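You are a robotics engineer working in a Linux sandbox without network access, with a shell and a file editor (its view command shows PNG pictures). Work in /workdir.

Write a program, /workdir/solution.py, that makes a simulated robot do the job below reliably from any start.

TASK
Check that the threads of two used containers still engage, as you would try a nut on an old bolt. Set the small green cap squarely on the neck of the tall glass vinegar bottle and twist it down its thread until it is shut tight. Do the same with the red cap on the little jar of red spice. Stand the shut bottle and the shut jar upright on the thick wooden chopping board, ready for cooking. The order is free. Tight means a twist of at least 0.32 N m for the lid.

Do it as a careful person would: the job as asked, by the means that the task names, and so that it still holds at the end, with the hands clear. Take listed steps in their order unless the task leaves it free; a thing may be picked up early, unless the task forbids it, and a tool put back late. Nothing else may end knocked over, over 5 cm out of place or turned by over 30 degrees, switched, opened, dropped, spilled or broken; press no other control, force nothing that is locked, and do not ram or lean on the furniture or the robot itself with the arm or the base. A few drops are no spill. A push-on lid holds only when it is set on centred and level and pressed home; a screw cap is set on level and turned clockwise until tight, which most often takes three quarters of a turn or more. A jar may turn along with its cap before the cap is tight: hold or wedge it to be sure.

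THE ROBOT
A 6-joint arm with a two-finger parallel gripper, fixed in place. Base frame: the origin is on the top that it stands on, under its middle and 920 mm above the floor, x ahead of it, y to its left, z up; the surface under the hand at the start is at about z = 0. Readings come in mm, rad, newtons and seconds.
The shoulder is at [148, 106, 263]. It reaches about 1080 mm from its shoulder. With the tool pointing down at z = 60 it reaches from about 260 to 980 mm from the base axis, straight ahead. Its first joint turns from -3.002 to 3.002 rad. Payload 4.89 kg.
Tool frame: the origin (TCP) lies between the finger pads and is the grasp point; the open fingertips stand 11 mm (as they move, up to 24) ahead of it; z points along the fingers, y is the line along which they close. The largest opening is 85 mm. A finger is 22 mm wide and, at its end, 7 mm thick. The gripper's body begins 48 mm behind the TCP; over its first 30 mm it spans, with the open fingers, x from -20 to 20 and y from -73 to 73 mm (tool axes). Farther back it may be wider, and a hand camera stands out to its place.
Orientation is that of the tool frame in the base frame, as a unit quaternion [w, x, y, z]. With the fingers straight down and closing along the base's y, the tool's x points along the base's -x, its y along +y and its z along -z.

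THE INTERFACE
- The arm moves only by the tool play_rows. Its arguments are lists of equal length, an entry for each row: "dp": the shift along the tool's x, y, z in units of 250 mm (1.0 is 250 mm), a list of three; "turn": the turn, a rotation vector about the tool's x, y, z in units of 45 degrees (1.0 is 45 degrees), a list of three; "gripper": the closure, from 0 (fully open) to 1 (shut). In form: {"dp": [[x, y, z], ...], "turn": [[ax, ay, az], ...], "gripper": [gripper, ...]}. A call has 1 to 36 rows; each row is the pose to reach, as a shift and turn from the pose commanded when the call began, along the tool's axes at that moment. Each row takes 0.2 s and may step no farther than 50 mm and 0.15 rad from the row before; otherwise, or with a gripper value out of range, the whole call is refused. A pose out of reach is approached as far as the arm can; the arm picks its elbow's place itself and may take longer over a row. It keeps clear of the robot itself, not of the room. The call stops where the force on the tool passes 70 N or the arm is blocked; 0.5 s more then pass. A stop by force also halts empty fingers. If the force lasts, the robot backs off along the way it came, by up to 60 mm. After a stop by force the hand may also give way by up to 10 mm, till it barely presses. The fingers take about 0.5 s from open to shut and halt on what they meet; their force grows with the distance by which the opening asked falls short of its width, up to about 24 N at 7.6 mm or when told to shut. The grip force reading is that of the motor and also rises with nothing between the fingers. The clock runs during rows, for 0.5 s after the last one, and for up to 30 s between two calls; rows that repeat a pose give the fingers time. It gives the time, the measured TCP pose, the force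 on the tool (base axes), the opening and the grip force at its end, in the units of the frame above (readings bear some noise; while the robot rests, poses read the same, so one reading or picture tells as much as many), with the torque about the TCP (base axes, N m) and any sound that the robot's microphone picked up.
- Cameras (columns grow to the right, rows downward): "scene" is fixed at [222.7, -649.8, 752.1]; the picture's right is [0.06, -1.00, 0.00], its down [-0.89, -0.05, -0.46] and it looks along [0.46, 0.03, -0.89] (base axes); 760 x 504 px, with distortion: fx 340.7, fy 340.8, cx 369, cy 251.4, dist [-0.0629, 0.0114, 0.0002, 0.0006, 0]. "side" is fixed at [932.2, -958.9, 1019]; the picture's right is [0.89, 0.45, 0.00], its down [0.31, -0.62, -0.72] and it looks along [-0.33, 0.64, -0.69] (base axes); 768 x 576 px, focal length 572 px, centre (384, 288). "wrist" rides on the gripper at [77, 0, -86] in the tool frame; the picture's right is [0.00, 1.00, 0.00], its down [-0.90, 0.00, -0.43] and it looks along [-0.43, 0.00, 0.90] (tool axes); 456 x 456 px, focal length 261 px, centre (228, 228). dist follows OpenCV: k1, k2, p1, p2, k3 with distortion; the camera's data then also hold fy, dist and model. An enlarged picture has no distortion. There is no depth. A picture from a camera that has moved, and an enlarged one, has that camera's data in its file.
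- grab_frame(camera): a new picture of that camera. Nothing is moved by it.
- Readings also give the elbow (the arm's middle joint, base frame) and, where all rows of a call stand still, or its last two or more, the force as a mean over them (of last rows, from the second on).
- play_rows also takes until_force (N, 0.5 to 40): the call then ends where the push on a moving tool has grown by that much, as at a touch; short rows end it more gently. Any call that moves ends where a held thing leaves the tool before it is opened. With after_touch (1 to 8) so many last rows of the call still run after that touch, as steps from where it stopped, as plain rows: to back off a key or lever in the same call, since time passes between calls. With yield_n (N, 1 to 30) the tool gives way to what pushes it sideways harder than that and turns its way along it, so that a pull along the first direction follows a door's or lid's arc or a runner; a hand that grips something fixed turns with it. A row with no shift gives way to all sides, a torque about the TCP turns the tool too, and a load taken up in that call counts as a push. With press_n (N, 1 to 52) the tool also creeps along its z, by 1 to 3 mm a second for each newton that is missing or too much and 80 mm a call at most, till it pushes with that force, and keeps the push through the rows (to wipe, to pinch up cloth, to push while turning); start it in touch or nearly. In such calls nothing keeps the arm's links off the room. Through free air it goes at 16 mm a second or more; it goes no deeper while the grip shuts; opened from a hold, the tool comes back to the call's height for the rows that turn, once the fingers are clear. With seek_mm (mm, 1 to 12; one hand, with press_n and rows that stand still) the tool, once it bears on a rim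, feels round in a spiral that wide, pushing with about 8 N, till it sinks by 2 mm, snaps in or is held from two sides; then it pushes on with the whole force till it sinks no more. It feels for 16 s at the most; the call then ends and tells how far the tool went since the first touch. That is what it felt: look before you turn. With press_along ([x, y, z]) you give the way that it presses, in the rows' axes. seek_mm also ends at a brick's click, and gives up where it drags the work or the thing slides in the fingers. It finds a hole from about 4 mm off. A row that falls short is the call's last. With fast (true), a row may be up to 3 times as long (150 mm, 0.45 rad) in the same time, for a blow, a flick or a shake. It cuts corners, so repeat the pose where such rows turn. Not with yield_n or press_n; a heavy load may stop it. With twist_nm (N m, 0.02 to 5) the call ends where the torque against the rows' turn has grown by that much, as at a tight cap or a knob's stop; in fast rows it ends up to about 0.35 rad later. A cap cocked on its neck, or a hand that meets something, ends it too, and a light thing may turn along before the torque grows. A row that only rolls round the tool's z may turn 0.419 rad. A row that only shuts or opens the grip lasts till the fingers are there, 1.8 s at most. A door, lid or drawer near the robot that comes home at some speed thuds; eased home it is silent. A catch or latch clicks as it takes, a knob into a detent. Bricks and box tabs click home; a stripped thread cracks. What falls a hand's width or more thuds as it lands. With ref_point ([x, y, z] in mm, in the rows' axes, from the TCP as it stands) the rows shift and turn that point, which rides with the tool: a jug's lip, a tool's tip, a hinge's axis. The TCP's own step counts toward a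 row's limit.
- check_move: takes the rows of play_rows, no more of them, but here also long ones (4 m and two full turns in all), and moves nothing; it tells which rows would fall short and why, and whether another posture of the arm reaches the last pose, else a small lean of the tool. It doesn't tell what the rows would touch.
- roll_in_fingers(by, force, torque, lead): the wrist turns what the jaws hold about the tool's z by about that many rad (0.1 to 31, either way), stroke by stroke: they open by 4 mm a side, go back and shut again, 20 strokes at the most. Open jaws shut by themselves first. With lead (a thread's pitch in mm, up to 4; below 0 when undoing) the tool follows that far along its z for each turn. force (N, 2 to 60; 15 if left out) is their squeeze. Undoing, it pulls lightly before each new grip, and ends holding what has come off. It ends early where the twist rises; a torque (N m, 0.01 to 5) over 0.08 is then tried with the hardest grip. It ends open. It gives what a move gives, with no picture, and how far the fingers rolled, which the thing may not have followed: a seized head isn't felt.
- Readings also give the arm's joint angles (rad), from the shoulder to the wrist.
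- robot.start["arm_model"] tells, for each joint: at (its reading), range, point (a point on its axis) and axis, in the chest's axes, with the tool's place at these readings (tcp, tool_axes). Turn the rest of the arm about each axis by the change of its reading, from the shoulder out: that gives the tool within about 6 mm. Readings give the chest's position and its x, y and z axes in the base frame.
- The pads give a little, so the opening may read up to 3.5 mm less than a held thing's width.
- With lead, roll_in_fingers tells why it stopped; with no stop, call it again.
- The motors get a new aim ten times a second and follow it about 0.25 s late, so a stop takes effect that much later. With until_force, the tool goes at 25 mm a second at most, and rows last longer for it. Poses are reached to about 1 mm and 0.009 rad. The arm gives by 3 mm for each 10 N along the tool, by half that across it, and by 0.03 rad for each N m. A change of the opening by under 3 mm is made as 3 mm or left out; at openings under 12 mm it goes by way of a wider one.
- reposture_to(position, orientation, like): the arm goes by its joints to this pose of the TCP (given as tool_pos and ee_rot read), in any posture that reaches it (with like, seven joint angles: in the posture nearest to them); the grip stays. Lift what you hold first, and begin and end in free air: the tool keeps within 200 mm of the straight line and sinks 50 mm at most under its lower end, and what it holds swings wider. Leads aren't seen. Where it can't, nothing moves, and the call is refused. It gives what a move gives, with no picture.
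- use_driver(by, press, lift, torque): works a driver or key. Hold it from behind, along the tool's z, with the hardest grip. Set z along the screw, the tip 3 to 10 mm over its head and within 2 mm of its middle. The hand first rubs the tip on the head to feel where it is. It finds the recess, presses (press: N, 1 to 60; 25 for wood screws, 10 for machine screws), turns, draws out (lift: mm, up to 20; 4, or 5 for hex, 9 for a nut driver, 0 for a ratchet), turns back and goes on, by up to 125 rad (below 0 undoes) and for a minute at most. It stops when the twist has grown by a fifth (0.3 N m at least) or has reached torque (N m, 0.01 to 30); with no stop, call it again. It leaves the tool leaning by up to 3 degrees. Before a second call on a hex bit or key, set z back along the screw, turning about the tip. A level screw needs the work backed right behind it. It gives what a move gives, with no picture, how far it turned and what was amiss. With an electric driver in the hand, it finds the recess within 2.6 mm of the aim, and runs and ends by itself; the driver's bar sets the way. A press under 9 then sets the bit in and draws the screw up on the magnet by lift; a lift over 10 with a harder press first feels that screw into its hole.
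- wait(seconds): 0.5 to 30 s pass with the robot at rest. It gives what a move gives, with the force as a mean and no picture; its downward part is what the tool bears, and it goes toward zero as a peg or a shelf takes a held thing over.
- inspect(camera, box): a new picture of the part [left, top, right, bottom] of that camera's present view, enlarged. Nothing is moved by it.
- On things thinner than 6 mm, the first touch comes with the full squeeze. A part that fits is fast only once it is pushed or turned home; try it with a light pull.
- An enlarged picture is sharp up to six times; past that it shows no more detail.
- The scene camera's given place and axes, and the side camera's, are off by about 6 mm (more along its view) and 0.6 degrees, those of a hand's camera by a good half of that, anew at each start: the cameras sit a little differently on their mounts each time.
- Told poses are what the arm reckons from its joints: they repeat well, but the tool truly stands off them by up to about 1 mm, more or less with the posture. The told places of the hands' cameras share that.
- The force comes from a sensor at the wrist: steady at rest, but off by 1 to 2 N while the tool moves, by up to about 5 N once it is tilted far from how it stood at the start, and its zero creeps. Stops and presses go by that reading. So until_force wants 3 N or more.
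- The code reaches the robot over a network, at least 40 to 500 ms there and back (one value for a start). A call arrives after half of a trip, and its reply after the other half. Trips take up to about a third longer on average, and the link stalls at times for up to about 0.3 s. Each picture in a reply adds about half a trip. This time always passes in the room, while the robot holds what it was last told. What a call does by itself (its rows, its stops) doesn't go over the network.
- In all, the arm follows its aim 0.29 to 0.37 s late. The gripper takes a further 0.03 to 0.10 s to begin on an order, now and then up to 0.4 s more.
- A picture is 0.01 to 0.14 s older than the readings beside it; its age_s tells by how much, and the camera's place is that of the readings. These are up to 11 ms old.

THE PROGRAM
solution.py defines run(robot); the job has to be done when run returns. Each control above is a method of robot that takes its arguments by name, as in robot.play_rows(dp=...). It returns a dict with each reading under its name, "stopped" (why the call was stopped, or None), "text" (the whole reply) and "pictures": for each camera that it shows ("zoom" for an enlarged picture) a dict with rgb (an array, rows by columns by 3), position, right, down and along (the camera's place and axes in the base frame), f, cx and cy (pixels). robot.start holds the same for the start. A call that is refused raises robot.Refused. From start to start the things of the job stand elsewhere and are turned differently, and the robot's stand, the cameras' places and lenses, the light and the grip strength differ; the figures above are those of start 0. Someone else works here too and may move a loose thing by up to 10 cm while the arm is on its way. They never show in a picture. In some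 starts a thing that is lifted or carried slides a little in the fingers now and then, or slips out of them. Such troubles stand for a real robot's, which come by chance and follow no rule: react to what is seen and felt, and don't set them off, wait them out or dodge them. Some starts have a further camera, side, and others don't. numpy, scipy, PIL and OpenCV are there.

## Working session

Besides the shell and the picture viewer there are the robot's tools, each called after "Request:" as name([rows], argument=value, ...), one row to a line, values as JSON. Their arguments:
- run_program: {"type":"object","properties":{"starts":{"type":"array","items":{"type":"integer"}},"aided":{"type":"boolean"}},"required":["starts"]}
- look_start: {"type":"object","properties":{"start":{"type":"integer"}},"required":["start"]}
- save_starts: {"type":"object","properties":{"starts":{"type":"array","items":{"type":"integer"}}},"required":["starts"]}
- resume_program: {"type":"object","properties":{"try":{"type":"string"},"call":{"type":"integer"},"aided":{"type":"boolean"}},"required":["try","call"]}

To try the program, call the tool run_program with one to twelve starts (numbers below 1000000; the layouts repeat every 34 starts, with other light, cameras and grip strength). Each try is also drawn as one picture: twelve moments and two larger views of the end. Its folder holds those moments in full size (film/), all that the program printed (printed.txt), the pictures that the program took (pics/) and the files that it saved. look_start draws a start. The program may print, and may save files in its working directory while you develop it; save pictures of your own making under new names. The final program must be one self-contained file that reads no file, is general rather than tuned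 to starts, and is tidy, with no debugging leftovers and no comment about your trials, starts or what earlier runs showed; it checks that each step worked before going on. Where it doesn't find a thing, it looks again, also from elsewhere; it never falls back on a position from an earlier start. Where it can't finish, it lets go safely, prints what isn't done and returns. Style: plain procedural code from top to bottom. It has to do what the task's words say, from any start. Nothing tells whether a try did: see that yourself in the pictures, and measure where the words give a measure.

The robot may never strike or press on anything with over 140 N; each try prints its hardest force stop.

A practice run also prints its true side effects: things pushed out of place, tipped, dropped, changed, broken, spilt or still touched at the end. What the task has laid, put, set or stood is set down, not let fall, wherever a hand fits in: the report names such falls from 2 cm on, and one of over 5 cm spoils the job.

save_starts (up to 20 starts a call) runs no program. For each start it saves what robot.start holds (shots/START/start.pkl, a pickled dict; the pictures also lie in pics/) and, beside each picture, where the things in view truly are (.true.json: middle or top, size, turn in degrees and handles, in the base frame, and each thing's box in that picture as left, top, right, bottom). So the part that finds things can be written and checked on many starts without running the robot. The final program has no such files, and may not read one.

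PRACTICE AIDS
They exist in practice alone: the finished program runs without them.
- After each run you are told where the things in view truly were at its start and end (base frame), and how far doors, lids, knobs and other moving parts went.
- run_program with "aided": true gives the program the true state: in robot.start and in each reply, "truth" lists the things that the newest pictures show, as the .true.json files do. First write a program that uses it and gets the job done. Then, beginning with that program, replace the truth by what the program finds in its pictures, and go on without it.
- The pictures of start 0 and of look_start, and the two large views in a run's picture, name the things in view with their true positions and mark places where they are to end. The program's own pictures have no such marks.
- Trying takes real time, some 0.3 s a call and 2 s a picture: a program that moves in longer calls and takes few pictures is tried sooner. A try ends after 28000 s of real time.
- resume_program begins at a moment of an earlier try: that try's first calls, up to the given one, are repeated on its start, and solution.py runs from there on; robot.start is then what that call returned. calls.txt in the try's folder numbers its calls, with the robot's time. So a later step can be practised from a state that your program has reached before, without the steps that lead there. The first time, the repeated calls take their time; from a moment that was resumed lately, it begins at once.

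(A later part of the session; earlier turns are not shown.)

Request:
run_program(starts=[115,120,116,111,43,11,25,28,30,18,21,4], aided=true)

```text
start 115: the program ran to its end; ended at 426 s after 279 calls; force stops 0; side effects: none; picture: runs/045_start115/film.png
truly, at the start (base frame, mm): vinegar bottle middle [1027.0, -16.0, 117.0], turned 85.0 degrees; spice jar middle [844.0, 12.0, 50.0], turned -18.0 degrees; chopping board middle [422.0, -460.0, 20.0], turned 180.0 degrees; peeled potato middle [569.0, -340.0, 63.0], turned -161.0 degrees
truly, at the end (base frame, mm): vinegar bottle middle [353.0, -301.0, 157.0], turned 27.0 degrees; spice jar middle [463.0, -289.0, 90.0], turned -144.0 degrees; chopping board middle [421.0, -461.0, 20.0], turned -180.0 degrees; lid middle [353.0, -301.0, 268.0], turned -7.0 degrees; lid middle [463.0, -289.0, 135.0], turned -48.0 degrees; peeled potato middle [568.0, -342.0, 63.0], turned -161.0 degrees; glass water bowl middle [431.0, -461.0, 83.0], turned -180.0 degrees
truly, parts that move: cloth drawer slides from 0 (shut) to 350 (open) mm: 0 at the start, 0 to 0 on the way, 0 at the end
The spice jar is shut tight and stands on the board.
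The vinegar bottle is shut tight and stands on the board.

start 120: the program ran to its end; ended at 430 s after 298 calls; force stops 1, the hardest at 71 N; side effects: none; picture: runs/045_start120/film.png
truly, at the start (base frame, mm): vinegar bottle middle [1030.0, 9.0, 117.0], turned 89.0 degrees; spice jar middle [721.0, 64.0, 50.0], turned -49.0 degrees; chopping board middle [422.0, -460.0, 20.0], turned 180.0 degrees; glass water bowl middle [432.0, -460.0, 83.0], turned -180.0 degrees; peeled potato middle [569.0, -340.0, 63.0], turned -161.0 degrees; potato middle [84.0, -375.0, 72.0], turned 136.0 degrees; potato middle [95.0, -448.0, 88.0], turned -85.0 degrees
truly, at the end (base frame, mm): vinegar bottle middle [353.0, -305.0, 157.0], turned 26.0 degrees; spice jar middle [463.0, -289.0, 90.0], turned 125.0 degrees; chopping board middle [421.0, -463.0, 20.0], turned -180.0 degrees; lid middle [353.0, -305.0, 268.0], turned -92.0 degrees; lid middle [463.0, -289.0, 135.0], turned -110.0 degrees; peeled potato middle [570.0, -345.0, 63.0], turned -161.0 degrees; glass water bowl middle [431.0, -462.0, 83.0], turned -180.0 degrees
The spice jar is shut tight and stands on the board.
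The vinegar bottle is shut tight and stands on the board.

start 116: the program ran to its end; ended at 435 s after 280 calls; force stops 0; side effects: none; picture: runs/045_start116/film.png
truly, at the start (base frame, mm): vinegar bottle middle [919.0, -71.0, 117.0], turned 63.0 degrees; spice jar middle [678.0, 54.0, 50.0], turned 78.0 degrees; chopping board middle [472.0, -460.0, 20.0], turned 180.0 degrees; peeled potato middle [619.0, -340.0, 63.0], turned -161.0 degrees; glass water bowl middle [482.0, -460.0, 83.0], turned -180.0 degrees; lid middle [580.0, -100.0, 9.0], turned 180.0 degrees
truly, at the end (base frame, mm): vinegar bottle middle [403.0, -301.0, 157.0], turned 4.0 degrees; spice jar middle [504.0, -288.0, 90.0], turned -52.0 degrees; chopping board middle [471.0, -462.0, 20.0], turned -180.0 degrees; lid middle [403.0, -301.0, 268.0], turned 3.0 degrees; lid middle [504.0, -288.0, 135.0], turned -58.0 degrees; peeled potato middle [618.0, -342.0, 63.0], turned -161.0 degrees; glass water bowl middle [481.0, -462.0, 83.0], turned -180.0 degrees
The spice jar is shut tight and stands on the board.
The vinegar bottle is shut tight and stands on the board.

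start 111: the program ran to its end; ended at 433 s after 266 calls; force stops 0; side effects: none; picture: runs/045_start111/film.png
truly, at the start (base frame, mm): vinegar bottle middle [708.0, -61.0, 117.0], turned 69.0 degrees; spice jar middle [497.0, 81.0, 50.0], turned 126.0 degrees; chopping board middle [422.0, -410.0, 20.0], turned 180.0 degrees; lid middle [530.0, -50.0, 9.0], turned 180.0 degrees; lid middle [780.0, -50.0, 9.0], turned 180.0 degrees
truly, at the end (base frame, mm): vinegar bottle middle [345.0, -253.0, 157.0], turned 13.0 degrees; spice jar middle [445.0, -239.0, 90.0], turned -16.0 degrees; chopping board middle [421.0, -413.0, 20.0], turned -180.0 degrees; lid middle [345.0, -253.0, 268.0], turned -2.0 degrees; lid middle [445.0, -239.0, 135.0], turned -136.0 degrees; peeled potato middle [567.0, -292.0, 63.0], turned -161.0 degrees; glass water bowl middle [431.0, -412.0, 83.0], turned -180.0 degrees
The spice jar is shut tight and stands on the board.
The vinegar bottle is shut tight and stands on the board.

start 43: the program ran to its end; ended at 420 s after 271 calls; force stops 0; side effects: none; picture: runs/045_start43/film.png
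truly, at the start (base frame, mm): vinegar bottle middle [708.0, -61.0, 117.0], turned 69.0 degrees; spice jar middle [497.0, 81.0, 50.0], turned 126.0 degrees; chopping board middle [422.0, -410.0, 20.0], turned 180.0 degrees; peeled potato middle [569.0, -290.0, 63.0], turned -161.0 degrees; glass water bowl middle [432.0, -410.0, 83.0], turned -180.0 degrees; lid middle [530.0, -50.0, 9.0], turned 180.0 degrees
truly, at the end (base frame, mm): vinegar bottle middle [352.0, -253.0, 157.0], turned 12.0 degrees; spice jar middle [461.0, -239.0, 90.0], turned -15.0 degrees; chopping board middle [421.0, -411.0, 20.0], turned -180.0 degrees; lid middle [352.0, -253.0, 268.0], turned -7.0 degrees; lid middle [461.0, -239.0, 135.0], turned -130.0 degrees; peeled potato middle [568.0, -292.0, 63.0], turned -161.0 degrees; glass water bowl middle [431.0, -411.0, 83.0], turned -180.0 degrees
truly, parts that move: cloth drawer slides from 0 (shut) to 350 (open) mm: 0 at the start, 0 to 0 on the way, 0 at the end
The spice jar is shut tight and stands on the board.
The vinegar bottle is shut tight and stands on the board.

start 11: the program ran to its end; ended at 398 s after 255 calls; force stops 0; side effects: none; picture: runs/045_start11/film.png
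truly, at the start (base frame, mm): vinegar bottle middle [789.0, -9.0, 117.0], turned 53.0 degrees; spice jar middle [573.0, -185.0, 50.0], turned -62.0 degrees; chopping board middle [422.0, -460.0, 20.0], turned 180.0 degrees; glass water bowl middle [432.0, -460.0, 83.0], turned -180.0 degrees; potato middle [95.0, -448.0, 88.0], turned -85.0 degrees; potato middle [84.0, -375.0, 72.0], turned 136.0 degrees
truly, at the end (base frame, mm): vinegar bottle middle [347.0, -302.0, 157.0], turned -3.0 degrees; spice jar middle [457.0, -288.0, 90.0], turned 153.0 degrees; chopping board middle [421.0, -462.0, 20.0], turned -180.0 degrees; lid middle [347.0, -302.0, 268.0], turned -23.0 degrees; lid middle [457.0, -288.0, 135.0], turned 0.0 degrees; peeled potato middle [570.0, -345.0, 63.0], turned -161.0 degrees; glass water bowl middle [431.0, -462.0, 83.0], turned -180.0 degrees
The spice jar is shut tight and stands on the board.
The vinegar bottle is shut tight and stands on the board.

start 25: the program ran to its end; ended at 605 s after 355 calls; force stops 1, the hardest at 70 N; side effects: none; picture: runs/045_start25/film.png
truly, at the start (base frame, mm): vinegar bottle middle [1024.0, -146.0, 117.0], turned -15.0 degrees; spice jar middle [410.0, -58.0, 50.0], turned -12.0 degrees; chopping board middle [422.0, -460.0, 20.0], turned 180.0 degrees; glass water bowl middle [432.0, -460.0, 83.0], turned -180.0 degrees
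truly, at the end (base frame, mm): vinegar bottle middle [354.0, -303.0, 157.0], turned -73.0 degrees; spice jar middle [463.0, -289.0, 90.0], turned 66.0 degrees; chopping board middle [421.0, -463.0, 20.0], turned -180.0 degrees; lid middle [354.0, -303.0, 268.0], turned -7.0 degrees; lid middle [463.0, -289.0, 135.0], turned -78.0 degrees; peeled potato middle [567.0, -343.0, 63.0], turned -161.0 degrees; glass water bowl middle [431.0, -463.0, 83.0], turned -180.0 degrees
Trying again: the cap of the spice jar is not tight yet
The spice jar is shut tight and stands on the board.
The vinegar bottle is shut tight and stands on the board.

start 28: the program ran to its end; ended at 409 s after 273 calls; force stops 0; side effects: none; picture: runs/045_start28/film.png
truly, at the start (base frame, mm): vinegar bottle middle [921.0, 33.0, 117.0], turned 170.0 degrees; spice jar middle [667.0, -6.0, 50.0], turned -71.0 degrees; chopping board middle [372.0, -460.0, 20.0], turned 180.0 degrees
truly, at the end (base frame, mm): vinegar bottle middle [303.0, -304.0, 157.0], turned 112.0 degrees; spice jar middle [402.0, -290.0, 90.0], turned 156.0 degrees; chopping board middle [371.0, -462.0, 20.0], turned -180.0 degrees; lid middle [303.0, -304.0, 268.0], turned 12.0 degrees; lid middle [402.0, -290.0, 135.0], turned -55.0 degrees; peeled potato middle [518.0, -342.0, 63.0], turned -161.0 degrees; glass water bowl middle [381.0, -462.0, 83.0], turned -180.0 degrees
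The spice jar is shut tight and stands on the board.
The vinegar bottle is shut tight and stands on the board.

start 30: the program ran to its end; ended at 419 s after 277 calls; force stops 0; side effects: none; picture: runs/045_start30/film.png
truly, at the start (base frame, mm): vinegar bottle middle [940.0, -140.0, 117.0], turned -64.0 degrees; spice jar middle [691.0, 76.0, 50.0], turned -101.0 degrees; chopping board middle [472.0, -460.0, 20.0], turned 180.0 degrees
truly, at the end (base frame, mm): vinegar bottle middle [400.0, -304.0, 157.0], turned -118.0 degrees; spice jar middle [501.0, -289.0, 90.0], turned 127.0 degrees; chopping board middle [471.0, -462.0, 20.0], turned -180.0 degrees; lid middle [400.0, -304.0, 268.0], turned 11.0 degrees; lid middle [501.0, -289.0, 135.0], turned -53.0 degrees; peeled potato middle [618.0, -342.0, 63.0], turned -161.0 degrees; glass water bowl middle [481.0, -462.0, 83.0], turned -180.0 degrees
The spice jar is shut tight and stands on the board.
The vinegar bottle is shut tight and stands on the board.

start 18: the program ran to its end; ended at 437 s after 280 calls; force stops 0; side effects: none; picture: runs/045_start18/film.png
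truly, at the start (base frame, mm): vinegar bottle middle [1030.0, 9.0, 117.0], turned 89.0 degrees; spice jar middle [721.0, 64.0, 50.0], turned -49.0 degrees; chopping board middle [422.0, -460.0, 20.0], turned 180.0 degrees
truly, at the end (base frame, mm): vinegar bottle middle [359.0, -303.0, 157.0], turned 29.0 degrees; spice jar middle [469.0, -290.0, 90.0], turned -166.0 degrees; chopping board middle [421.0, -461.0, 20.0], turned -180.0 degrees; lid middle [359.0, -303.0, 268.0], turned -90.0 degrees; lid middle [469.0, -290.0, 135.0], turned -37.0 degrees; peeled potato middle [568.0, -341.0, 63.0], turned -161.0 degrees; glass water bowl middle [432.0, -461.0, 83.0], turned -180.0 degrees
The spice jar is shut tight and stands on the board.
The vinegar bottle is shut tight and stands on the board.

start 21: the program ran to its end; ended at 436 s after 274 calls; force stops 0; side effects: none; picture: runs/045_start21/film.png
truly, at the start (base frame, mm): vinegar bottle middle [1112.0, -6.0, 117.0], turned 109.0 degrees; spice jar middle [491.0, -25.0, 50.0], turned -66.0 degrees; chopping board middle [472.0, -460.0, 20.0], turned 180.0 degrees; lid middle [580.0, -100.0, 9.0], turned 180.0 degrees
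truly, at the end (base frame, mm): vinegar bottle middle [401.0, -302.0, 157.0], turned 47.0 degrees; spice jar middle [511.0, -290.0, 90.0], turned 158.0 degrees; chopping board middle [471.0, -462.0, 20.0], turned -180.0 degrees; lid middle [401.0, -302.0, 268.0], turned 2.0 degrees; lid middle [511.0, -290.0, 135.0], turned 177.0 degrees; peeled potato middle [620.0, -345.0, 63.0], turned -161.0 degrees; glass water bowl middle [481.0, -462.0, 83.0], turned -180.0 degrees
The spice jar is shut tight and stands on the board.
The vinegar bottle is shut tight and stands on the board.

start 4: the program ran to its end; ended at 435 s after 286 calls; force stops 0; side effects: none; picture: runs/045_start4/film.png
truly, at the start (base frame, mm): vinegar bottle middle [965.0, 111.0, 117.0], turned 167.0 degrees; spice jar middle [882.0, -39.0, 50.0], turned 92.0 degrees; chopping board middle [472.0, -410.0, 20.0], turned 180.0 degrees
truly, at the end (base frame, mm): vinegar bottle middle [407.0, -253.0, 157.0], turned 106.0 degrees; spice jar middle [507.0, -239.0, 90.0], turned -50.0 degrees; chopping board middle [471.0, -412.0, 20.0], turned -180.0 degrees; lid middle [407.0, -253.0, 268.0], turned 7.0 degrees; lid middle [507.0, -239.0, 135.0], turned -78.0 degrees; peeled potato middle [618.0, -292.0, 63.0], turned -161.0 degrees; glass water bowl middle [481.0, -412.0, 83.0], turned -180.0 degrees
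The spice jar is shut tight and stands on the board.
The vinegar bottle is shut tight and stands on the board.
```

```bash
cd /workdir; for s in 115 120 116 111 43 11 25 28 30 18 21 4; do echo "== $s $(./lg $s 'tighten' 150 | grep -o 'turned [0-9]*' | tr '\n' ' ') $(./lg $s held_cap | awk '$7>60 {printf "%.1f/%d ", $7-$9, $9}')"; ./lg $s '!!' 250; done
```

```text
== 115 turned 270 turned 269  -2.0/107 -1.5/104 -0.3/240 -0.2/237 
== 120 turned 271 turned 270  -0.8/107 -0.3/104 -1.2/240 -0.6/237 
 572 !! 130 time_s: 184.8 | tool_pos: [467.8, -228.3, 55.6] | ee_rot: [0.019, 0.958, 0.287, -0.004] | ft_force: [0.8, 1.6, 7.8] | moment: [0.13, 0.05, -0.01] | finger_gap: 85.3 | grip_force: 0 | joint angles: [-0.787, 0.428, 0, 2.276, 2.733, 1.597, 1
== 116 turned 269 turned 269  -0.9/107 -0.3/104 -0.7/240 0.3/237 
== 111 turned 270 turned 271  -0.8/107 -0.7/104 -0.6/240 -0.2/237 
== 43 turned 270 turned 271  1.9/118 1.7/107 1.0/104 -1.3/240 -1.4/237 
== 11 turned 270 turned 270  -0.7/107 -0.5/104 -0.4/240 -0.2/237 
== 25 turned 269 turned 269  -0.8/107 -0.4/104 -0.3/240 -0.4/237 
 502 !! 113 time_s: 190.8 | tool_pos: [468.9, -229.3, 56] | ee_rot: [0.019, 0.692, 0.722, -0.016] | ft_force: [0.4, 2.5, 6] | moment: [-0.04, 0.05, -0.01] | finger_gap: 85.1 | grip_force: 0 | joint angles: [-0.785, 0.429, 0, 2.276, 2.744, 1.602, 0.74
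== 28 turned 270 turned 271  -0.2/107 -0.5/104 -0.5/240 -0.3/237 
== 30 turned 270 turned 269  -0.9/107 -0.2/104 -0.7/240 -0.2/237 
== 18 turned 270 turned 270  -0.4/118 0.0/107 -0.1/104 -0.4/240 -0.2/237 
== 21 turned 270 turned 271  -0.3/107 -0.2/104 -0.8/240 -0.4/237 
== 4 turned 271 turned 271  -0.8/107 -0.8/104 -0.7/240 -0.2/237 
```

```bash
cd /workdir && ./lg 25 'move|stray|wedge|!!|tighten' 130 | sed -n 1,110p
```

```text
 175 55 move [410.7 -57.6 114.1] yaw 2.36 F [-2.7, 1.9, 12.6] Mz 0.01 , 98] t0 turned 0
 201 57 move [411.2 -58.7 111.1] yaw -2.84 F [-0.7, 0.4, 14.2] Mz 0.12 95] t0 turned 245
 322 88 stray_of 2.1 spice [460.6 -223. ] e[-0.4 1. ]
 322 88 wedge true [461, -224, 50] t0 cap [461, -224, 95] t0 turned 246 t=152
 358 95 move [463.7 -224.6 55.8] yaw -0.27 F [-0.3, 3.2, 15.7] Mz 0.02 95] t0 turned 246
 364 96 move [464.4 -224.8 55.5] yaw -0.27 F [-2.2, 6, 29.3] Mz 0.00 95] t0 turned 246
 368 97 move [465.2 -224.9 55.2] yaw -0.27 F [-3, 9, 45.5] Mz -0.03 95] t1 turned 246
 377 98 move [466. -225.4 55. ] yaw -0.35 F [-2.9, 12.4, 51.3] Mz 0.07 95] t1 turned 248
 385 99 move [466.1 -225.9 55. ] yaw -0.43 F [-3.2, 12.7, 51.5] Mz 0.10 95] t1 turned 250
 397 100 move [466. -226.4 55.2] yaw -0.51 F [0.6, 12.1, 47.9] Mz 0.12 95] t0 turned 253
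 407 101 move [466.3 -227.2 55.2] yaw -0.59 F [0.8, 11.9, 50.7] Mz 0.13 95] t0 turned 253
 414 102 move [466.8 -227.5 55.1] yaw -0.67 F [2.8, 13.3, 53] Mz 0.17 95] t0 turned 255
 419 103 move [467.1 -227.6 54.9] yaw -0.75 F [3.5, 16, 50.9] Mz 0.26 94] t0 turned 257
 425 104 move [467.1 -227.6 54.9] yaw -0.83 F [3, 12.5, 50] Mz 0.29 94] t0 turned 259
 432 105 move [467.3 -227.9 54.9] yaw -0.91 F [3.5, 15.6, 50.6] Mz 0.29 94] t0 turned 262
 439 106 move [467.9 -228. 55. ] yaw -0.99 F [4.8, 16.6, 50.6] Mz 0.26 94] t0 turned 261
 446 107 move [468.2 -228. 54.9] yaw -1.07 F [4.5, 12.9, 49.5] Mz 0.25 94] t0 turned 262
 455 108 move [468.3 -228.4 54.9] yaw -1.15 F [6.2, 13, 52] Mz 0.25 94] t0 turned 262
 463 109 move [468.3 -228.9 55. ] yaw -1.23 F [6.2, 16.8, 53.7] Mz 0.21 94] t0 turned 261
 473 110 move [468. -229.4 55.1] yaw -1.31 F [7, 12.7, 49.5] Mz 0.23 95] t1 turned 262
 483 111 move [468.1 -229.7 55. ] yaw -1.39 F [7, 13.5, 49.5] Mz 0.31 95] t1 turned 262
 492 112 move [468.1 -229.4 55. ] yaw -1.47 F [8.1, 14.4, 47.8] Mz 0.36 94] t1 turned 264
 502 !! 113 time_s: 190.8 | tool_pos: [468.9, -229.3, 56] | ee_rot: [0.019, 0.692, 0.722, -0.016] | ft_force: [0.4, 2.5, 6] | mome
 502 113 move [468.9 -229.3 56. ] yaw -1.53 F [0.4, 2.5, 6] Mz -0.01 95] t0 turned 265
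 509 114 move [469. -228.7 55.4] yaw -1.53 F [-0.2, 6.1, 18] Mz 0.02 95] t0 turned 265
 513 115 move [469.2 -229. 55.2] yaw -1.53 F [-3.5, 9.7, 35] Mz 0.01 94] t0 turned 265
 519 116 move [469.9 -229.2 54.8] yaw -1.53 F [-6.7, 9.7, 48.5] Mz 0.01 94] t0 turned 265
 529 117 move [470.4 -229.4 54.9] yaw -1.61 F [-3.4, 12.6, 48.8] Mz 0.13 94] t1 turned 265
 538 118 move [471. -229.8 55. ] yaw -1.69 F [-0.7, 15.5, 50.9] Mz 0.13 94] t1 turned 265
 548 119 move [471.6 -229.8 55. ] yaw -1.77 F [0.1, 13.1, 50.2] Mz 0.15 94] t1 turned 264
 558 120 move [471.9 -230.2 55. ] yaw -1.85 F [3.1, 15, 50.5] Mz 0.17 94] t1 turned 265
 570 121 move [472.4 -230.6 54.8] yaw -1.93 F [2.5, 13.1, 53] Mz 0.25 95] t1 turned 265
 579 122 move [472.7 -230.5 54.9] yaw -2.01 F [4.1, 15.4, 50.5] Mz 0.42 95] t1 turned 265
 588 123 move [473.2 -229.6 55.1] yaw -2.09 F [4, 16.3, 50.3] Mz 0.44 94] t1 turned 266
 596 124 move [472.8 -229.6 55.1] yaw -2.17 F [5.7, 18, 51.1] Mz 0.41 94] t1 turned 267
 605 125 move [473.2 -229.1 55. ] yaw -2.25 F [4.5, 16, 50.4] Mz 0.42 94] t1 turned 268
 614 126 move [472.8 -229.2 55. ] yaw -2.33 F [5.6, 17.7, 50.9] Mz 0.39 94] t1 turned 269
 622 127 move [473.1 -229.2 54.8] yaw -2.41 F [5.6, 15.9, 53.1] Mz 0.41 94] t1 turned 269
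 633 128 move [472.8 -229.3 54.9] yaw -2.49 F [5.6, 14.6, 50.2] Mz 0.38 95] t1 turned 268
 643 129 move [472.7 -229.7 55. ] yaw -2.57 F [3.4, 15.2, 50.3] Mz 0.28 95] t2 turned 269
 652 130 move [472.8 -229.7 55. ] yaw -2.65 F [5.7, 15.2, 50.1] Mz 0.41 95] t2 turned 268
 661 131 move [473. -229.1 54.8] yaw -2.73 F [5, 19.3, 53.6] Mz 0.55 94] t1 turned 269
 668 132 move [472.9 -228.8 54.9] yaw -2.81 F [5.5, 14.8, 50.4] Mz 0.59 94] t1 turned 269
 677 133 move [473.2 -228.7 54.8] yaw -2.89 F [5.9, 17.9, 51.1] Mz 0.44 94] t1 turned 270
 687 134 move [473.3 -228.4 54.8] yaw -2.97 F [5.9, 18.8, 50.9] Mz 0.47 94] t1 turned 269
 698 135 move [473.5 -228.1 54.7] yaw -3.05 F [6.1, 14.7, 49.6] Mz 0.45 94] t1 turned 269
 707 136 move [473.2 -228. 54.9] yaw -3.13 F [5.8, 18.9, 50.6] Mz 0.43 94] t1 turned 270
 718 137 move [473.6 -227.9 54.9] yaw -3.21 F [5.5, 16.8, 51.8] Mz 0.39 94] t1 turned 269
 727 138 move [473.4 -228. 55.1] yaw -3.29 F [5.4, 14.5, 50.7] Mz 0.52 94] t1 turned 269
 745 141 stray_of 11 spice [483.2 -223.1] e[0.2 0.9]
 745 141 tighten SETBACK Hitch the cap of the spice jar is not tight yet
 868 169 stray_of 0.6 spice [462.6 -225.2] e[-0.4 -0.2]
 868 169 wedge true [463, -225, 50] t0 cap [463, -225, 95] t0 turned 270 t=284
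 895 176 move [464.4 -226.3 55.7] yaw -0.27 F [-1.3, 3, 15.4] Mz 0.02 94] t0 turned 270
 900 177 move [464.5 -226.5 55.4] yaw -0.27 F [-1.4, 5.9, 29] Mz 0.03 94] t0 turned 270
 905 178 move [465.1 -227.1 54.6] yaw -0.27 F [-2.8, 8.3, 45.5] Mz 0.02 94] t1 turned 270
 912 179 move [466. -227.5 55. ] yaw -0.35 F [-2.2, 12.5, 50.9] Mz 0.15 94] t0 turned 270
 917 180 move [466.5 -227.3 54.9] yaw -0.43 F [0.7, 13.1, 50.5] Mz 0.27 94] t0 turned 270
 923 181 move [466.8 -227.5 55. ] yaw -0.51 F [3.3, 14.9, 50.7] Mz 0.31 94] t0 turned 269
 928 182 move [467.2 -227.6 55. ] yaw -0.59 F [4.3, 15.7, 50.4] Mz 0.31 94] t0 turned 269
 932 183 move [467.7 -227.5 54.9] yaw -0.67 F [4, 13.1, 49.6] Mz 0.29 94] t0 turned 270
 939 184 move [467.8 -228.1 55.1] yaw -0.75 F [6.3, 13.8, 50] Mz 0.26 94] t0 turned 269
 943 185 move [468.2 -229. 55. ] yaw -0.83 F [6.9, 13, 50.2] Mz 0.24 94] t1 turned 269
 948 186 move [468.8 -228.7 55. ] yaw -0.91 F [7.2, 13.6, 49] Mz 0.37 94] t0 turned 270
 953 187 move [469. -228.6 54.9] yaw -0.99 F [9.7, 17.2, 52.1] Mz 0.42 94] t0 turned 270
 956 188 move [469. -228.4 54.9] yaw -1.07 F [9.9, 15.7, 49.3] Mz 0.43 94] t0 turned 270
 961 189 move [468.7 -228.5 54.9] yaw -1.15 F [8.3, 15.8, 52.4] Mz 0.38 94] t1 turned 269
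 966 190 move [468.7 -228.7 55. ] yaw -1.23 F [8.9, 15, 49.2] Mz 0.33 94] t1 turned 269
 971 191 move [468.8 -229.2 55.1] yaw -1.31 F [9.3, 14.6, 49.3] Mz 0.29 94] t1 turned 270
 982 192 move [469.2 -229.5 55. ] yaw -1.39 F [7.1, 12.1, 51.8] Mz 0.27 94] t1 turned 269
 987 193 move [469.2 -229.6 55. ] yaw -1.47 F [8.9, 16.5, 51.8] Mz 0.44 94] t1 turned 270
 993 194 move [469.2 -229.6 55. ] yaw -1.55 F [9.3, 15.6, 48.9] Mz 0.49 94] t1 turned 270
 999 195 move [468.8 -229.7 55. ] yaw -1.63 F [8, 15.7, 52.3] Mz 0.49 94] t1 turned 270
1006 196 move [468.8 -229.6 55. ] yaw -1.71 F [7.4, 12.4, 49.4] Mz 0.44 94] t1 turned 269
1016 197 move [469.1 -229.8 54.9] yaw -1.79 F [7.3, 15.7, 52.3] Mz 0.38 94] t1 turned 269
1021 198 move [469. -230.2 55. ] yaw -1.87 F [7.4, 15, 50] Mz 0.30 94] t1 turned 269
1028 199 move [468.8 -230.3 55. ] yaw -1.95 F [6.4, 14.9, 50.1] Mz 0.34 95] t1 turned 269
1034 200 move [468.5 -230.8 55.3] yaw -2.03 F [5.8, 13.6, 49.9] Mz 0.51 95] t2 turned 269
1040 201 move [468.5 -230.6 55.3] yaw -2.11 F [5.9, 15.7, 52.6] Mz 0.55 95] t2 turned 269
1046 202 move [468.5 -230.4 55.2] yaw -2.19 F [6.9, 15.4, 49.9] Mz 0.53 95] t2 turned 269
1059 205 stray_of 7.4 spice [473.9 -225.3] e[-0.1 0.7]
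1059 205 tighten true [474, -226, 50] t0 cap [474, -226, 95] t0 turned 269 t=339
1390 287 move [850.2 9.1 247.9] yaw 2.74 F [-0.7, -0.8, 5.5] Mz 0.04 231] t1 turned 0
1438 289 move [850.2 8.9 244.6] yaw -2.46 F [0.9, 0, 4.7] Mz 0.12 28] t0 turned 253
1520 307 move [850.5 8.5 188.6] yaw 1.34 F [-1.3, 0.2, 10.7] Mz -0.01 28] t0 turned 252
1523 308 move [850.8 8.4 188.7] yaw 1.34 F [-2.4, 0.2, 21.4] Mz 0.00 28] t0 turned 252
1528 309 move [851.2 8.3 188.5] yaw 1.34 F [-3.5, 0.8, 31.9] Mz 0.00 28] t0 turned 252
1532 310 move [851.3 8.2 188.4] yaw 1.34 F [-4.1, 0.9, 40.3] Mz 0.00 28] t0 turned 252
1536 311 move [851.5 8.2 188. ] yaw 1.34 F [-4.8, 1.4, 45.8] Mz 0.00 28] t0 turned 252
1541 312 move [851.4 8.4 187.9] yaw 1.26 F [-3.1, -0.3, 48.6] Mz 0.23 28] t0 turned 256
1546 313 move [851.2 8.3 187.8] yaw 1.18 F [-2.7, -0.1, 48.6] Mz 0.17 28] t0 turned 260
1551 314 move [851.4 8.4 187.8] yaw 1.10 F [-3, -0.2, 50.9] Mz 0.35 27] t0 turned 264
1555 315 move [851.2 8.3 187.7] yaw 1.02 F [-2.2, 0.7, 50.7] Mz 0.35 27] t0 turned 268
1559 316 move [851.3 8.3 187.7] yaw 0.94 F [-1.6, -1.1, 50.5] Mz 0.61 27] t0 turned 270
1563 317 move [851.1 7.9 187.7] yaw 0.86 F [0.4, -1.9, 50.3] Mz 0.58 27] t0 turned 270
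1569 318 move [850.8 7.6 187.9] yaw 0.78 F [-0.1, -1.5, 50.2] Mz 0.61 27] t0 turned 270
1579 321 stray_of 2.7 vineg [848.4 6.4] e[-1.6 -1.6]
1579 321 tighten true [850, 8, 117] t0 cap [850, 8, 228] t0 turned 269 t=539
```

```bash
cd /workdir && cp main.py solution.py && python -c "import solution" && grep -n -i -E "truth|open\(|pickle|debug|start [0-9]" solution.py
```

```text
(no output)
```

Request:
run_program(starts=[124,125,126,127,128,129,130,131,132,133,134,135])

```text
start 124: the program ran to its end; ended at 457 s after 255 calls; force stops 0; side effects: none; picture: runs/046_start124/film.png
truly, at the start (base frame, mm): vinegar bottle middle [850.0, -8.0, 117.0], turned -42.0 degrees; spice jar middle [755.0, -162.0, 50.0], turned 73.0 degrees; chopping board middle [372.0, -460.0, 20.0], turned 180.0 degrees
truly, at the end (base frame, mm): vinegar bottle middle [303.0, -303.0, 157.0], turned -96.0 degrees; spice jar middle [412.0, -290.0, 90.0], turned -76.0 degrees; chopping board middle [371.0, -461.0, 20.0], turned -180.0 degrees; lid middle [303.0, -303.0, 268.0], turned 14.0 degrees; lid middle [412.0, -290.0, 135.0], turned -87.0 degrees; peeled potato middle [518.0, -342.0, 63.0], turned -161.0 degrees; glass water bowl middle [382.0, -462.0, 83.0], turned -180.0 degrees
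The spice jar is shut tight and stands on the board.
The vinegar bottle is shut tight and stands on the board.

start 125: the program ran to its end; ended at 416 s after 293 calls; force stops 0; side effects: none; picture: runs/046_start125/film.png
truly, at the start (base frame, mm): vinegar bottle middle [1087.0, -119.0, 117.0], turned 16.0 degrees; spice jar middle [623.0, -53.0, 50.0], turned 103.0 degrees; chopping board middle [422.0, -460.0, 20.0], turned 180.0 degrees; lid middle [530.0, -100.0, 9.0], turned 180.0 degrees
truly, at the end (base frame, mm): vinegar bottle middle [348.0, -301.0, 157.0], turned -48.0 degrees; spice jar middle [447.0, -288.0, 90.0], turned -51.0 degrees; chopping board middle [421.0, -463.0, 20.0], turned -180.0 degrees; lid middle [348.0, -301.0, 268.0], turned -8.0 degrees; lid middle [447.0, -288.0, 135.0], turned -175.0 degrees; peeled potato middle [569.0, -345.0, 63.0], turned -161.0 degrees; glass water bowl middle [431.0, -463.0, 83.0], turned -180.0 degrees
The spice jar is shut tight and stands on the board.
The vinegar bottle is shut tight and stands on the board.

start 126: the program ran to its end; ended at 423 s after 271 calls; force stops 0; side effects: none; picture: runs/046_start126/film.png
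truly, at the start (base frame, mm): vinegar bottle middle [1013.0, -138.0, 117.0], turned -50.0 degrees; spice jar middle [519.0, -35.0, 50.0], turned -52.0 degrees; chopping board middle [422.0, -460.0, 20.0], turned 180.0 degrees; peeled potato middle [569.0, -340.0, 63.0], turned -161.0 degrees; glass water bowl middle [432.0, -460.0, 83.0], turned -180.0 degrees
truly, at the end (base frame, mm): vinegar bottle middle [350.0, -302.0, 157.0], turned -108.0 degrees; spice jar middle [460.0, -289.0, 90.0], turned -169.0 degrees; chopping board middle [422.0, -460.0, 20.0], turned -180.0 degrees; lid middle [350.0, -302.0, 268.0], turned -6.0 degrees; lid middle [460.0, -289.0, 135.0], turned -119.0 degrees; peeled potato middle [568.0, -341.0, 63.0], turned -161.0 degrees; glass water bowl middle [432.0, -461.0, 83.0], turned -180.0 degrees
truly, parts that move: cloth drawer slides from 0 (shut) to 350 (open) mm: 0 at the start, 0 to 0 on the way, 0 at the end
The spice jar is shut tight and stands on the board.
The vinegar bottle is shut tight and stands on the board.

start 127: the program ran to its end; ended at 463 s after 276 calls; force stops 0; side effects: none; picture: runs/046_start127/film.png
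truly, at the start (base frame, mm): vinegar bottle middle [1024.0, -146.0, 117.0], turned -15.0 degrees; spice jar middle [410.0, -58.0, 50.0], turned -12.0 degrees; chopping board middle [422.0, -460.0, 20.0], turned 180.0 degrees; glass water bowl middle [432.0, -460.0, 83.0], turned -180.0 degrees; potato middle [95.0, -448.0, 88.0], turned -85.0 degrees; potato middle [84.0, -375.0, 72.0], turned 136.0 degrees; peeled potato middle [569.0, -340.0, 63.0], turned -161.0 degrees; potato middle [43.0, -475.0, 77.0], turned 123.0 degrees
truly, at the end (base frame, mm): vinegar bottle middle [361.0, -303.0, 157.0], turned -78.0 degrees; spice jar middle [459.0, -289.0, 90.0], turned -144.0 degrees; chopping board middle [421.0, -461.0, 20.0], turned -180.0 degrees; lid middle [361.0, -303.0, 268.0], turned -11.0 degrees; lid middle [459.0, -289.0, 135.0], turned 151.0 degrees; peeled potato middle [568.0, -341.0, 63.0], turned -161.0 degrees; glass water bowl middle [432.0, -461.0, 83.0], turned -180.0 degrees
The spice jar is shut tight and stands on the board.
The vinegar bottle is shut tight and stands on the board.

start 128: the program ran to its end; ended at 414 s after 275 calls; force stops 0; side effects: none; picture: runs/046_start128/film.png
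truly, at the start (base frame, mm): vinegar bottle middle [1093.0, -22.0, 117.0], turned 104.0 degrees; spice jar middle [520.0, 103.0, 50.0], turned -91.0 degrees; chopping board middle [422.0, -410.0, 20.0], turned 180.0 degrees; peeled potato middle [569.0, -290.0, 63.0], turned -161.0 degrees; glass water bowl middle [432.0, -410.0, 83.0], turned 180.0 degrees; lid middle [530.0, -50.0, 9.0], turned 180.0 degrees
truly, at the end (base frame, mm): vinegar bottle middle [358.0, -252.0, 157.0], turned 45.0 degrees; spice jar middle [456.0, -238.0, 90.0], turned 152.0 degrees; chopping board middle [421.0, -412.0, 20.0], turned -180.0 degrees; lid middle [358.0, -252.0, 268.0], turned -88.0 degrees; lid middle [456.0, -238.0, 135.0], turned -80.0 degrees; peeled potato middle [570.0, -294.0, 63.0], turned -161.0 degrees; glass water bowl middle [431.0, -412.0, 83.0], turned -180.0 degrees
The spice jar is shut tight and stands on the board.
The vinegar bottle is shut tight and stands on the board.

start 129: the program ran to its end; ended at 537 s after 305 calls; force stops 0; side effects: none; picture: runs/046_start129/film.png
truly, at the start (base frame, mm): vinegar bottle middle [811.0, -65.0, 117.0], turned -157.0 degrees; spice jar middle [484.0, 29.0, 50.0], turned -149.0 degrees; chopping board middle [372.0, -410.0, 20.0], turned 180.0 degrees; glass water bowl middle [382.0, -410.0, 83.0], turned -180.0 degrees; peeled potato middle [519.0, -290.0, 63.0], turned -161.0 degrees; potato middle [45.0, -398.0, 88.0], turned -85.0 degrees
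truly, at the end (base frame, mm): vinegar bottle middle [300.0, -251.0, 157.0], turned 148.0 degrees; spice jar middle [409.0, -237.0, 90.0], turned 44.0 degrees; chopping board middle [371.0, -412.0, 20.0], turned -180.0 degrees; lid middle [300.0, -251.0, 268.0], turned 2.0 degrees; lid middle [409.0, -237.0, 135.0], turned -149.0 degrees; peeled potato middle [520.0, -295.0, 63.0], turned -161.0 degrees; glass water bowl middle [381.0, -412.0, 83.0], turned -180.0 degrees
truly, parts that move: cloth drawer slides from 0 (shut) to 350 (open) mm: 0 at the start, 0 to 0 on the way, 0 at the end
The spice jar is shut tight and stands on the board.
The vinegar bottle is shut tight and stands on the board.

start 130: the program ran to its end; ended at 443 s after 278 calls; force stops 0; side effects: none; picture: runs/046_start130/film.png
truly, at the start (base frame, mm): vinegar bottle middle [921.0, 33.0, 117.0], turned 170.0 degrees; spice jar middle [667.0, -6.0, 50.0], turned -71.0 degrees; chopping board middle [372.0, -460.0, 20.0], turned 180.0 degrees; glass water bowl middle [382.0, -460.0, 83.0], turned -180.0 degrees; peeled potato middle [519.0, -340.0, 63.0], turned -161.0 degrees
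truly, at the end (base frame, mm): vinegar bottle middle [295.0, -302.0, 157.0], turned 114.0 degrees; spice jar middle [406.0, -289.0, 90.0], turned 154.0 degrees; chopping board middle [371.0, -461.0, 20.0], turned -180.0 degrees; lid middle [295.0, -302.0, 268.0], turned 11.0 degrees; lid middle [406.0, -289.0, 135.0], turned -58.0 degrees; peeled potato middle [518.0, -342.0, 63.0], turned -161.0 degrees; glass water bowl middle [381.0, -462.0, 83.0], turned -180.0 degrees
The spice jar is shut tight and stands on the board.
The vinegar bottle is shut tight and stands on the board.

start 131: the program ran to its end; ended at 470 s after 277 calls; force stops 0; side effects: none; picture: runs/046_start131/film.png
truly, at the start (base frame, mm): vinegar bottle middle [914.0, -141.0, 117.0], turned 71.0 degrees; spice jar middle [476.0, -53.0, 50.0], turned 88.0 degrees; chopping board middle [472.0, -460.0, 20.0], turned 180.0 degrees; lid middle [580.0, -100.0, 9.0], turned 180.0 degrees
truly, at the end (base frame, mm): vinegar bottle middle [398.0, -302.0, 157.0], turned 13.0 degrees; spice jar middle [508.0, -290.0, 90.0], turned -46.0 degrees; chopping board middle [471.0, -461.0, 20.0], turned -180.0 degrees; lid middle [398.0, -302.0, 268.0], turned 7.0 degrees; lid middle [508.0, -290.0, 135.0], turned 165.0 degrees; peeled potato middle [618.0, -342.0, 63.0], turned -161.0 degrees; glass water bowl middle [481.0, -462.0, 83.0], turned -180.0 degrees
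truly, parts that move: cloth drawer slides from 0 (shut) to 350 (open) mm: 0 at the start, 0 to 0 on the way, 0 at the end
The spice jar is shut tight and stands on the board.
The vinegar bottle is shut tight and stands on the board.

start 132: the program ran to its end; ended at 424 s after 277 calls; force stops 0; side effects: none; picture: runs/046_start132/film.png
truly, at the start (base frame, mm): vinegar bottle middle [940.0, -140.0, 117.0], turned -64.0 degrees; spice jar middle [691.0, 76.0, 50.0], turned -101.0 degrees; chopping board middle [472.0, -460.0, 20.0], turned 180.0 degrees
truly, at the end (base frame, mm): vinegar bottle middle [398.0, -302.0, 157.0], turned -125.0 degrees; spice jar middle [508.0, -288.0, 90.0], turned 130.0 degrees; chopping board middle [471.0, -461.0, 20.0], turned -180.0 degrees; lid middle [398.0, -302.0, 268.0], turned 4.0 degrees; lid middle [508.0, -288.0, 135.0], turned -50.0 degrees; peeled potato middle [618.0, -341.0, 63.0], turned -161.0 degrees; glass water bowl middle [482.0, -461.0, 83.0], turned -180.0 degrees
The spice jar is shut tight and stands on the board.
The vinegar bottle is shut tight and stands on the board.

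start 133: the program ran to its end; ended at 421 s after 279 calls; force stops 0; side effects: none; picture: runs/046_start133/film.png
truly, at the start (base frame, mm): vinegar bottle middle [740.0, 20.0, 117.0], turned -131.0 degrees; spice jar middle [704.0, -149.0, 50.0], turned -74.0 degrees; chopping board middle [422.0, -460.0, 20.0], turned 180.0 degrees; lid middle [530.0, -100.0, 9.0], turned 180.0 degrees
truly, at the end (base frame, mm): vinegar bottle middle [351.0, -302.0, 157.0], turned 175.0 degrees; spice jar middle [460.0, -288.0, 90.0], turned 133.0 degrees; chopping board middle [421.0, -462.0, 20.0], turned -180.0 degrees; lid middle [351.0, -302.0, 268.0], turned 13.0 degrees; lid middle [460.0, -288.0, 135.0], turned -129.0 degrees; peeled potato middle [570.0, -345.0, 63.0], turned -161.0 degrees; glass water bowl middle [431.0, -462.0, 83.0], turned -180.0 degrees
truly, parts that move: cloth drawer slides from 0 (shut) to 350 (open) mm: 0 at the start, 0 to 0 on the way, 0 at the end
The spice jar is shut tight and stands on the board.
The vinegar bottle is shut tight and stands on the board.

start 134: the program ran to its end; ended at 942 s after 629 calls; force stops 0; side effects: spice jar tipped; picture: runs/046_start134/film.png
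truly, at the start (base frame, mm): vinegar bottle middle [755.0, 40.0, 117.0], turned -102.0 degrees; spice jar middle [547.0, -58.0, 50.0], turned -90.0 degrees; chopping board middle [372.0, -460.0, 20.0], turned 180.0 degrees; lid middle [480.0, -100.0, 9.0], turned 180.0 degrees; lid middle [730.0, -100.0, 9.0], turned 180.0 degrees; peeled potato middle [519.0, -340.0, 63.0], turned -161.0 degrees
truly, at the end (base frame, mm): vinegar bottle middle [297.0, -295.0, 157.0], turned -160.0 degrees; spice jar middle [243.0, -194.0, 21.0], turned -173.0 degrees; chopping board middle [372.0, -460.0, 20.0], turned -180.0 degrees; lid middle [297.0, -295.0, 268.0], turned -27.0 degrees; glass water bowl middle [382.0, -461.0, 83.0], turned -180.0 degrees; lid middle [238.0, -150.0, 21.0], turned -174.0 degrees; peeled potato middle [521.0, -343.0, 63.0], turned -161.0 degrees; potato middle [34.0, -375.0, 72.0], turned 136.0 degrees; potato middle [45.0, -448.0, 88.0], turned -85.0 degrees
Trying again: the spice jar met something over the board
Trying again: the spice jar does not show from close by
Trying again: the spice jar does not show from close by
Trying again: the spice jar does not show from close by
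Trying again: the spice jar does not show from close by
Trying again: the spice jar does not show from close by
Trying again: the spice jar does not show from close by
Trying again: the spice jar does not show from close by
Trying again: there is no free place on the board
Trying again: there is no free place on the board
Trying again: there is no free place on the board
Trying again: there is no free place on the board
Trying again: there is no free place on the board
Trying again: there is no free place on the board
Trying again: there is no free place on the board
Trying again: there is no free place on the board
The spice jar is shut tight and does NOT stand on the board.
The vinegar bottle is shut tight and stands on the board.

start 135: the program ran to its end; ended at 418 s after 290 calls; force stops 0; side effects: none; picture: runs/046_start135/film.png
truly, at the start (base frame, mm): vinegar bottle middle [1071.0, -11.0, 117.0], turned 150.0 degrees; spice jar middle [565.0, 28.0, 50.0], turned -5.0 degrees; chopping board middle [372.0, -460.0, 20.0], turned 180.0 degrees
truly, at the end (base frame, mm): vinegar bottle middle [297.0, -302.0, 157.0], turned 88.0 degrees; spice jar middle [416.0, -288.0, 90.0], turned -166.0 degrees; chopping board middle [371.0, -462.0, 20.0], turned -180.0 degrees; lid middle [297.0, -302.0, 268.0], turned 7.0 degrees; lid middle [416.0, -288.0, 135.0], turned -88.0 degrees; peeled potato middle [520.0, -345.0, 63.0], turned -161.0 degrees; glass water bowl middle [381.0, -462.0, 83.0], turned -180.0 degrees
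The spice jar is shut tight and stands on the board.
The vinegar bottle is shut tight and stands on the board.
```

View /workdir/runs/046_start134/film.png

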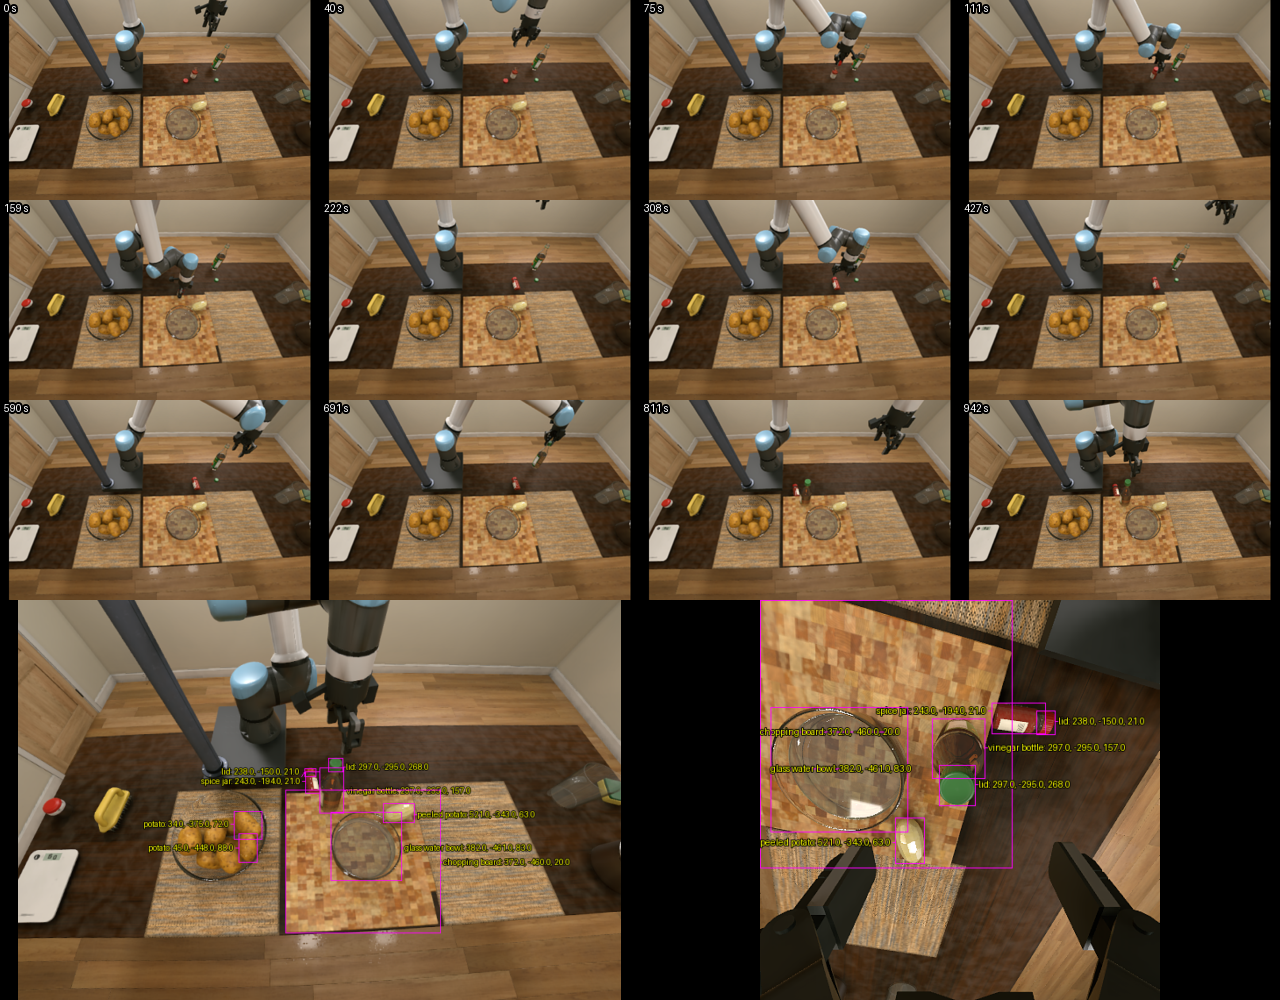

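```bash
cd /workdir; awk 'NR>=100 && NR<=200' runs/046_start134/calls.txt | cut -c1-160 | tr '\n' ';'; ls runs/046_start134 runs/046_start134/film; ls runs/046_start134/pics | grep png | tr '\n' ' ' | cut -c1-900
```

```text
100 155.1 s play_rows;101 156.3 s play_rows;102 157.8 s play_rows;103 159.1 s play_rows;104 160.5 s play_rows;105 161.7 s play_rows;106 162.8 s play_rows;107 164.0 s play_rows;108 165.2 s play_rows;109 166.4 s play_rows;110 167.6 s play_rows;111 168.9 s play_rows;112 170.3 s play_rows;113 171.7 s play_rows;114 173.1 s play_rows;115 174.4 s play_rows;116 175.8 s play_rows;117 177.4 s play_rows;118 178.7 s play_rows;119 180.1 s play_rows;120 181.5 s play_rows;121 184.1 s play_rows;122 185.2 s play_rows;123 185.4 s inspect;124 186.6 s play_rows;125 187.6 s play_rows;126 188.9 s play_rows;127 190.1 s play_rows;128 190.3 s inspect;129 191.5 s play_rows;130 194.2 s play_rows;131 195.4 s play_rows;132 197.2 s play_rows;133 199.2 s play_rows;134 200.6 s play_rows;135 201.8 s play_rows;136 203.5 s play_rows;137 205.4 s play_rows;138 206.7 s play_rows;139 207.9 s play_rows;140 209.5 s play_rows;141 211.2 s play_rows;142 212.2 s play_rows;143 214.0 s play_rows;144 214.2 s grab_frame;145 217.2 s play_rows;146 217.4 s grab_frame;147 219.8 s play_rows;148 220.0 s grab_frame;149 222.3 s play_rows;150 222.4 s grab_frame;151 224.7 s play_rows;152 224.9 s grab_frame;153 226.9 s play_rows;154 227.1 s grab_frame;155 229.3 s play_rows;156 229.5 s grab_frame;157 234.8 s play_rows;158 234.9 s grab_frame;159 240.2 s play_rows;160 241.2 s play_rows;161 241.3 s inspect;162 242.7 s play_rows;163 247.6 s play_rows;164 248.6 s play_rows;165 248.8 s inspect;166 251.0 s play_rows;167 251.1 s inspect;168 253.1 s play_rows;169 254.3 s play_rows;170 254.4 s inspect;171 255.8 s play_rows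;172 257.8 s play_rows;173 258.0 s inspect;174 259.9 s play_rows;175 260.9 s play_rows;176 263.5 s play_rows;177 263.6 s grab_frame;178 266.7 s play_rows;179 266.9 s grab_frame;180 269.3 s play_rows;181 269.5 s grab_frame;182 271.7 s play_rows;183 271.9 s grab_frame;184 274.2 s play_rows;185 274.3 s grab_frame;186 276.4 s play_rows;187 276.5 s grab_frame;188 279.0 s play_rows;189 279.1 s grab_frame;190 284.4 s play_rows;191 284.6 s grab_frame;192 289.6 s play_rows;193 290.6 s play_rows;194 290.8 s inspect;195 292.1 s play_rows;196 297.2 s play_rows;197 298.2 s play_rows;198 298.4 s inspect;199 300.6 s play_rows;200 300.7 s inspect;runs/046_start134:
calls.txt
film
film.png
pics
printed.txt
solution.py

runs/046_start134/film:
00_0s.png
01_40s.png
02_75s.png
03_111s.png
04_159s.png
05_222s.png
06_308s.png
07_427s.png
08_590s.png
09_691s.png
10_811s.png
11_942s.png
000_scene.png 000_side.png 000_wrist.png 003_wrist.png 006_wrist.png 009_wrist.png 011_wrist.png 013_wrist.png 016_wrist.png 018_wrist.png 021_wrist.png 025_zoom.png 030_zoom.png 032_zoom.png 038_zoom.png 041_zoom.png 050_zoom.png 056_zoom.png 058_zoom.png 064_zoom.png 072_zoom.png 077_zoom.png 089_zoom.png 114_zoom.png 149_zoom.png 155_zoom.png 173_wrist.png 175_wrist.png 177_wrist.png 179_wrist.png 182_wrist.png 184_wrist.png 186_wrist.png 189_wrist.png 192_zoom.png 197_zoom.png 199_zoom.png 202_zoom.png 205_zoom.png 210_wrist.png 212_wrist.png 214_wrist.png 216_wrist.png 218_wrist.png 221_wrist.png 223_wrist.png 225_wrist.png 228_zoom.png 233_zoom.png 235_zoom.png 238_zoom.png 241_zoom.png 246_wrist.png 248_wrist.png 250_wrist.png 252_wrist.png 254_wrist.png 257_wrist.png 259_wrist.png 261_wrist.png 264_zoom.png 269_zoom.png 271_zoom.png 274_zoom.png 277_zoom.png 282_wrist.png 284_wri
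```

```bash
cd /workdir && cat > solution.py <<'EOF'
def run(robot):
    r = robot.start
    print(r['text'][:600])
    r = robot.grab_frame(camera='wrist')
    print([(t['name'], t['centre'], t['tilt']) for t in r['truth']])
    r = robot.grab_frame(camera='scene')
    print([(t['name'], t['centre'], t['tilt']) for t in r['truth'] if t['name'] in ('spice jar','lid')])
EOF
```

```text
(no output)
```

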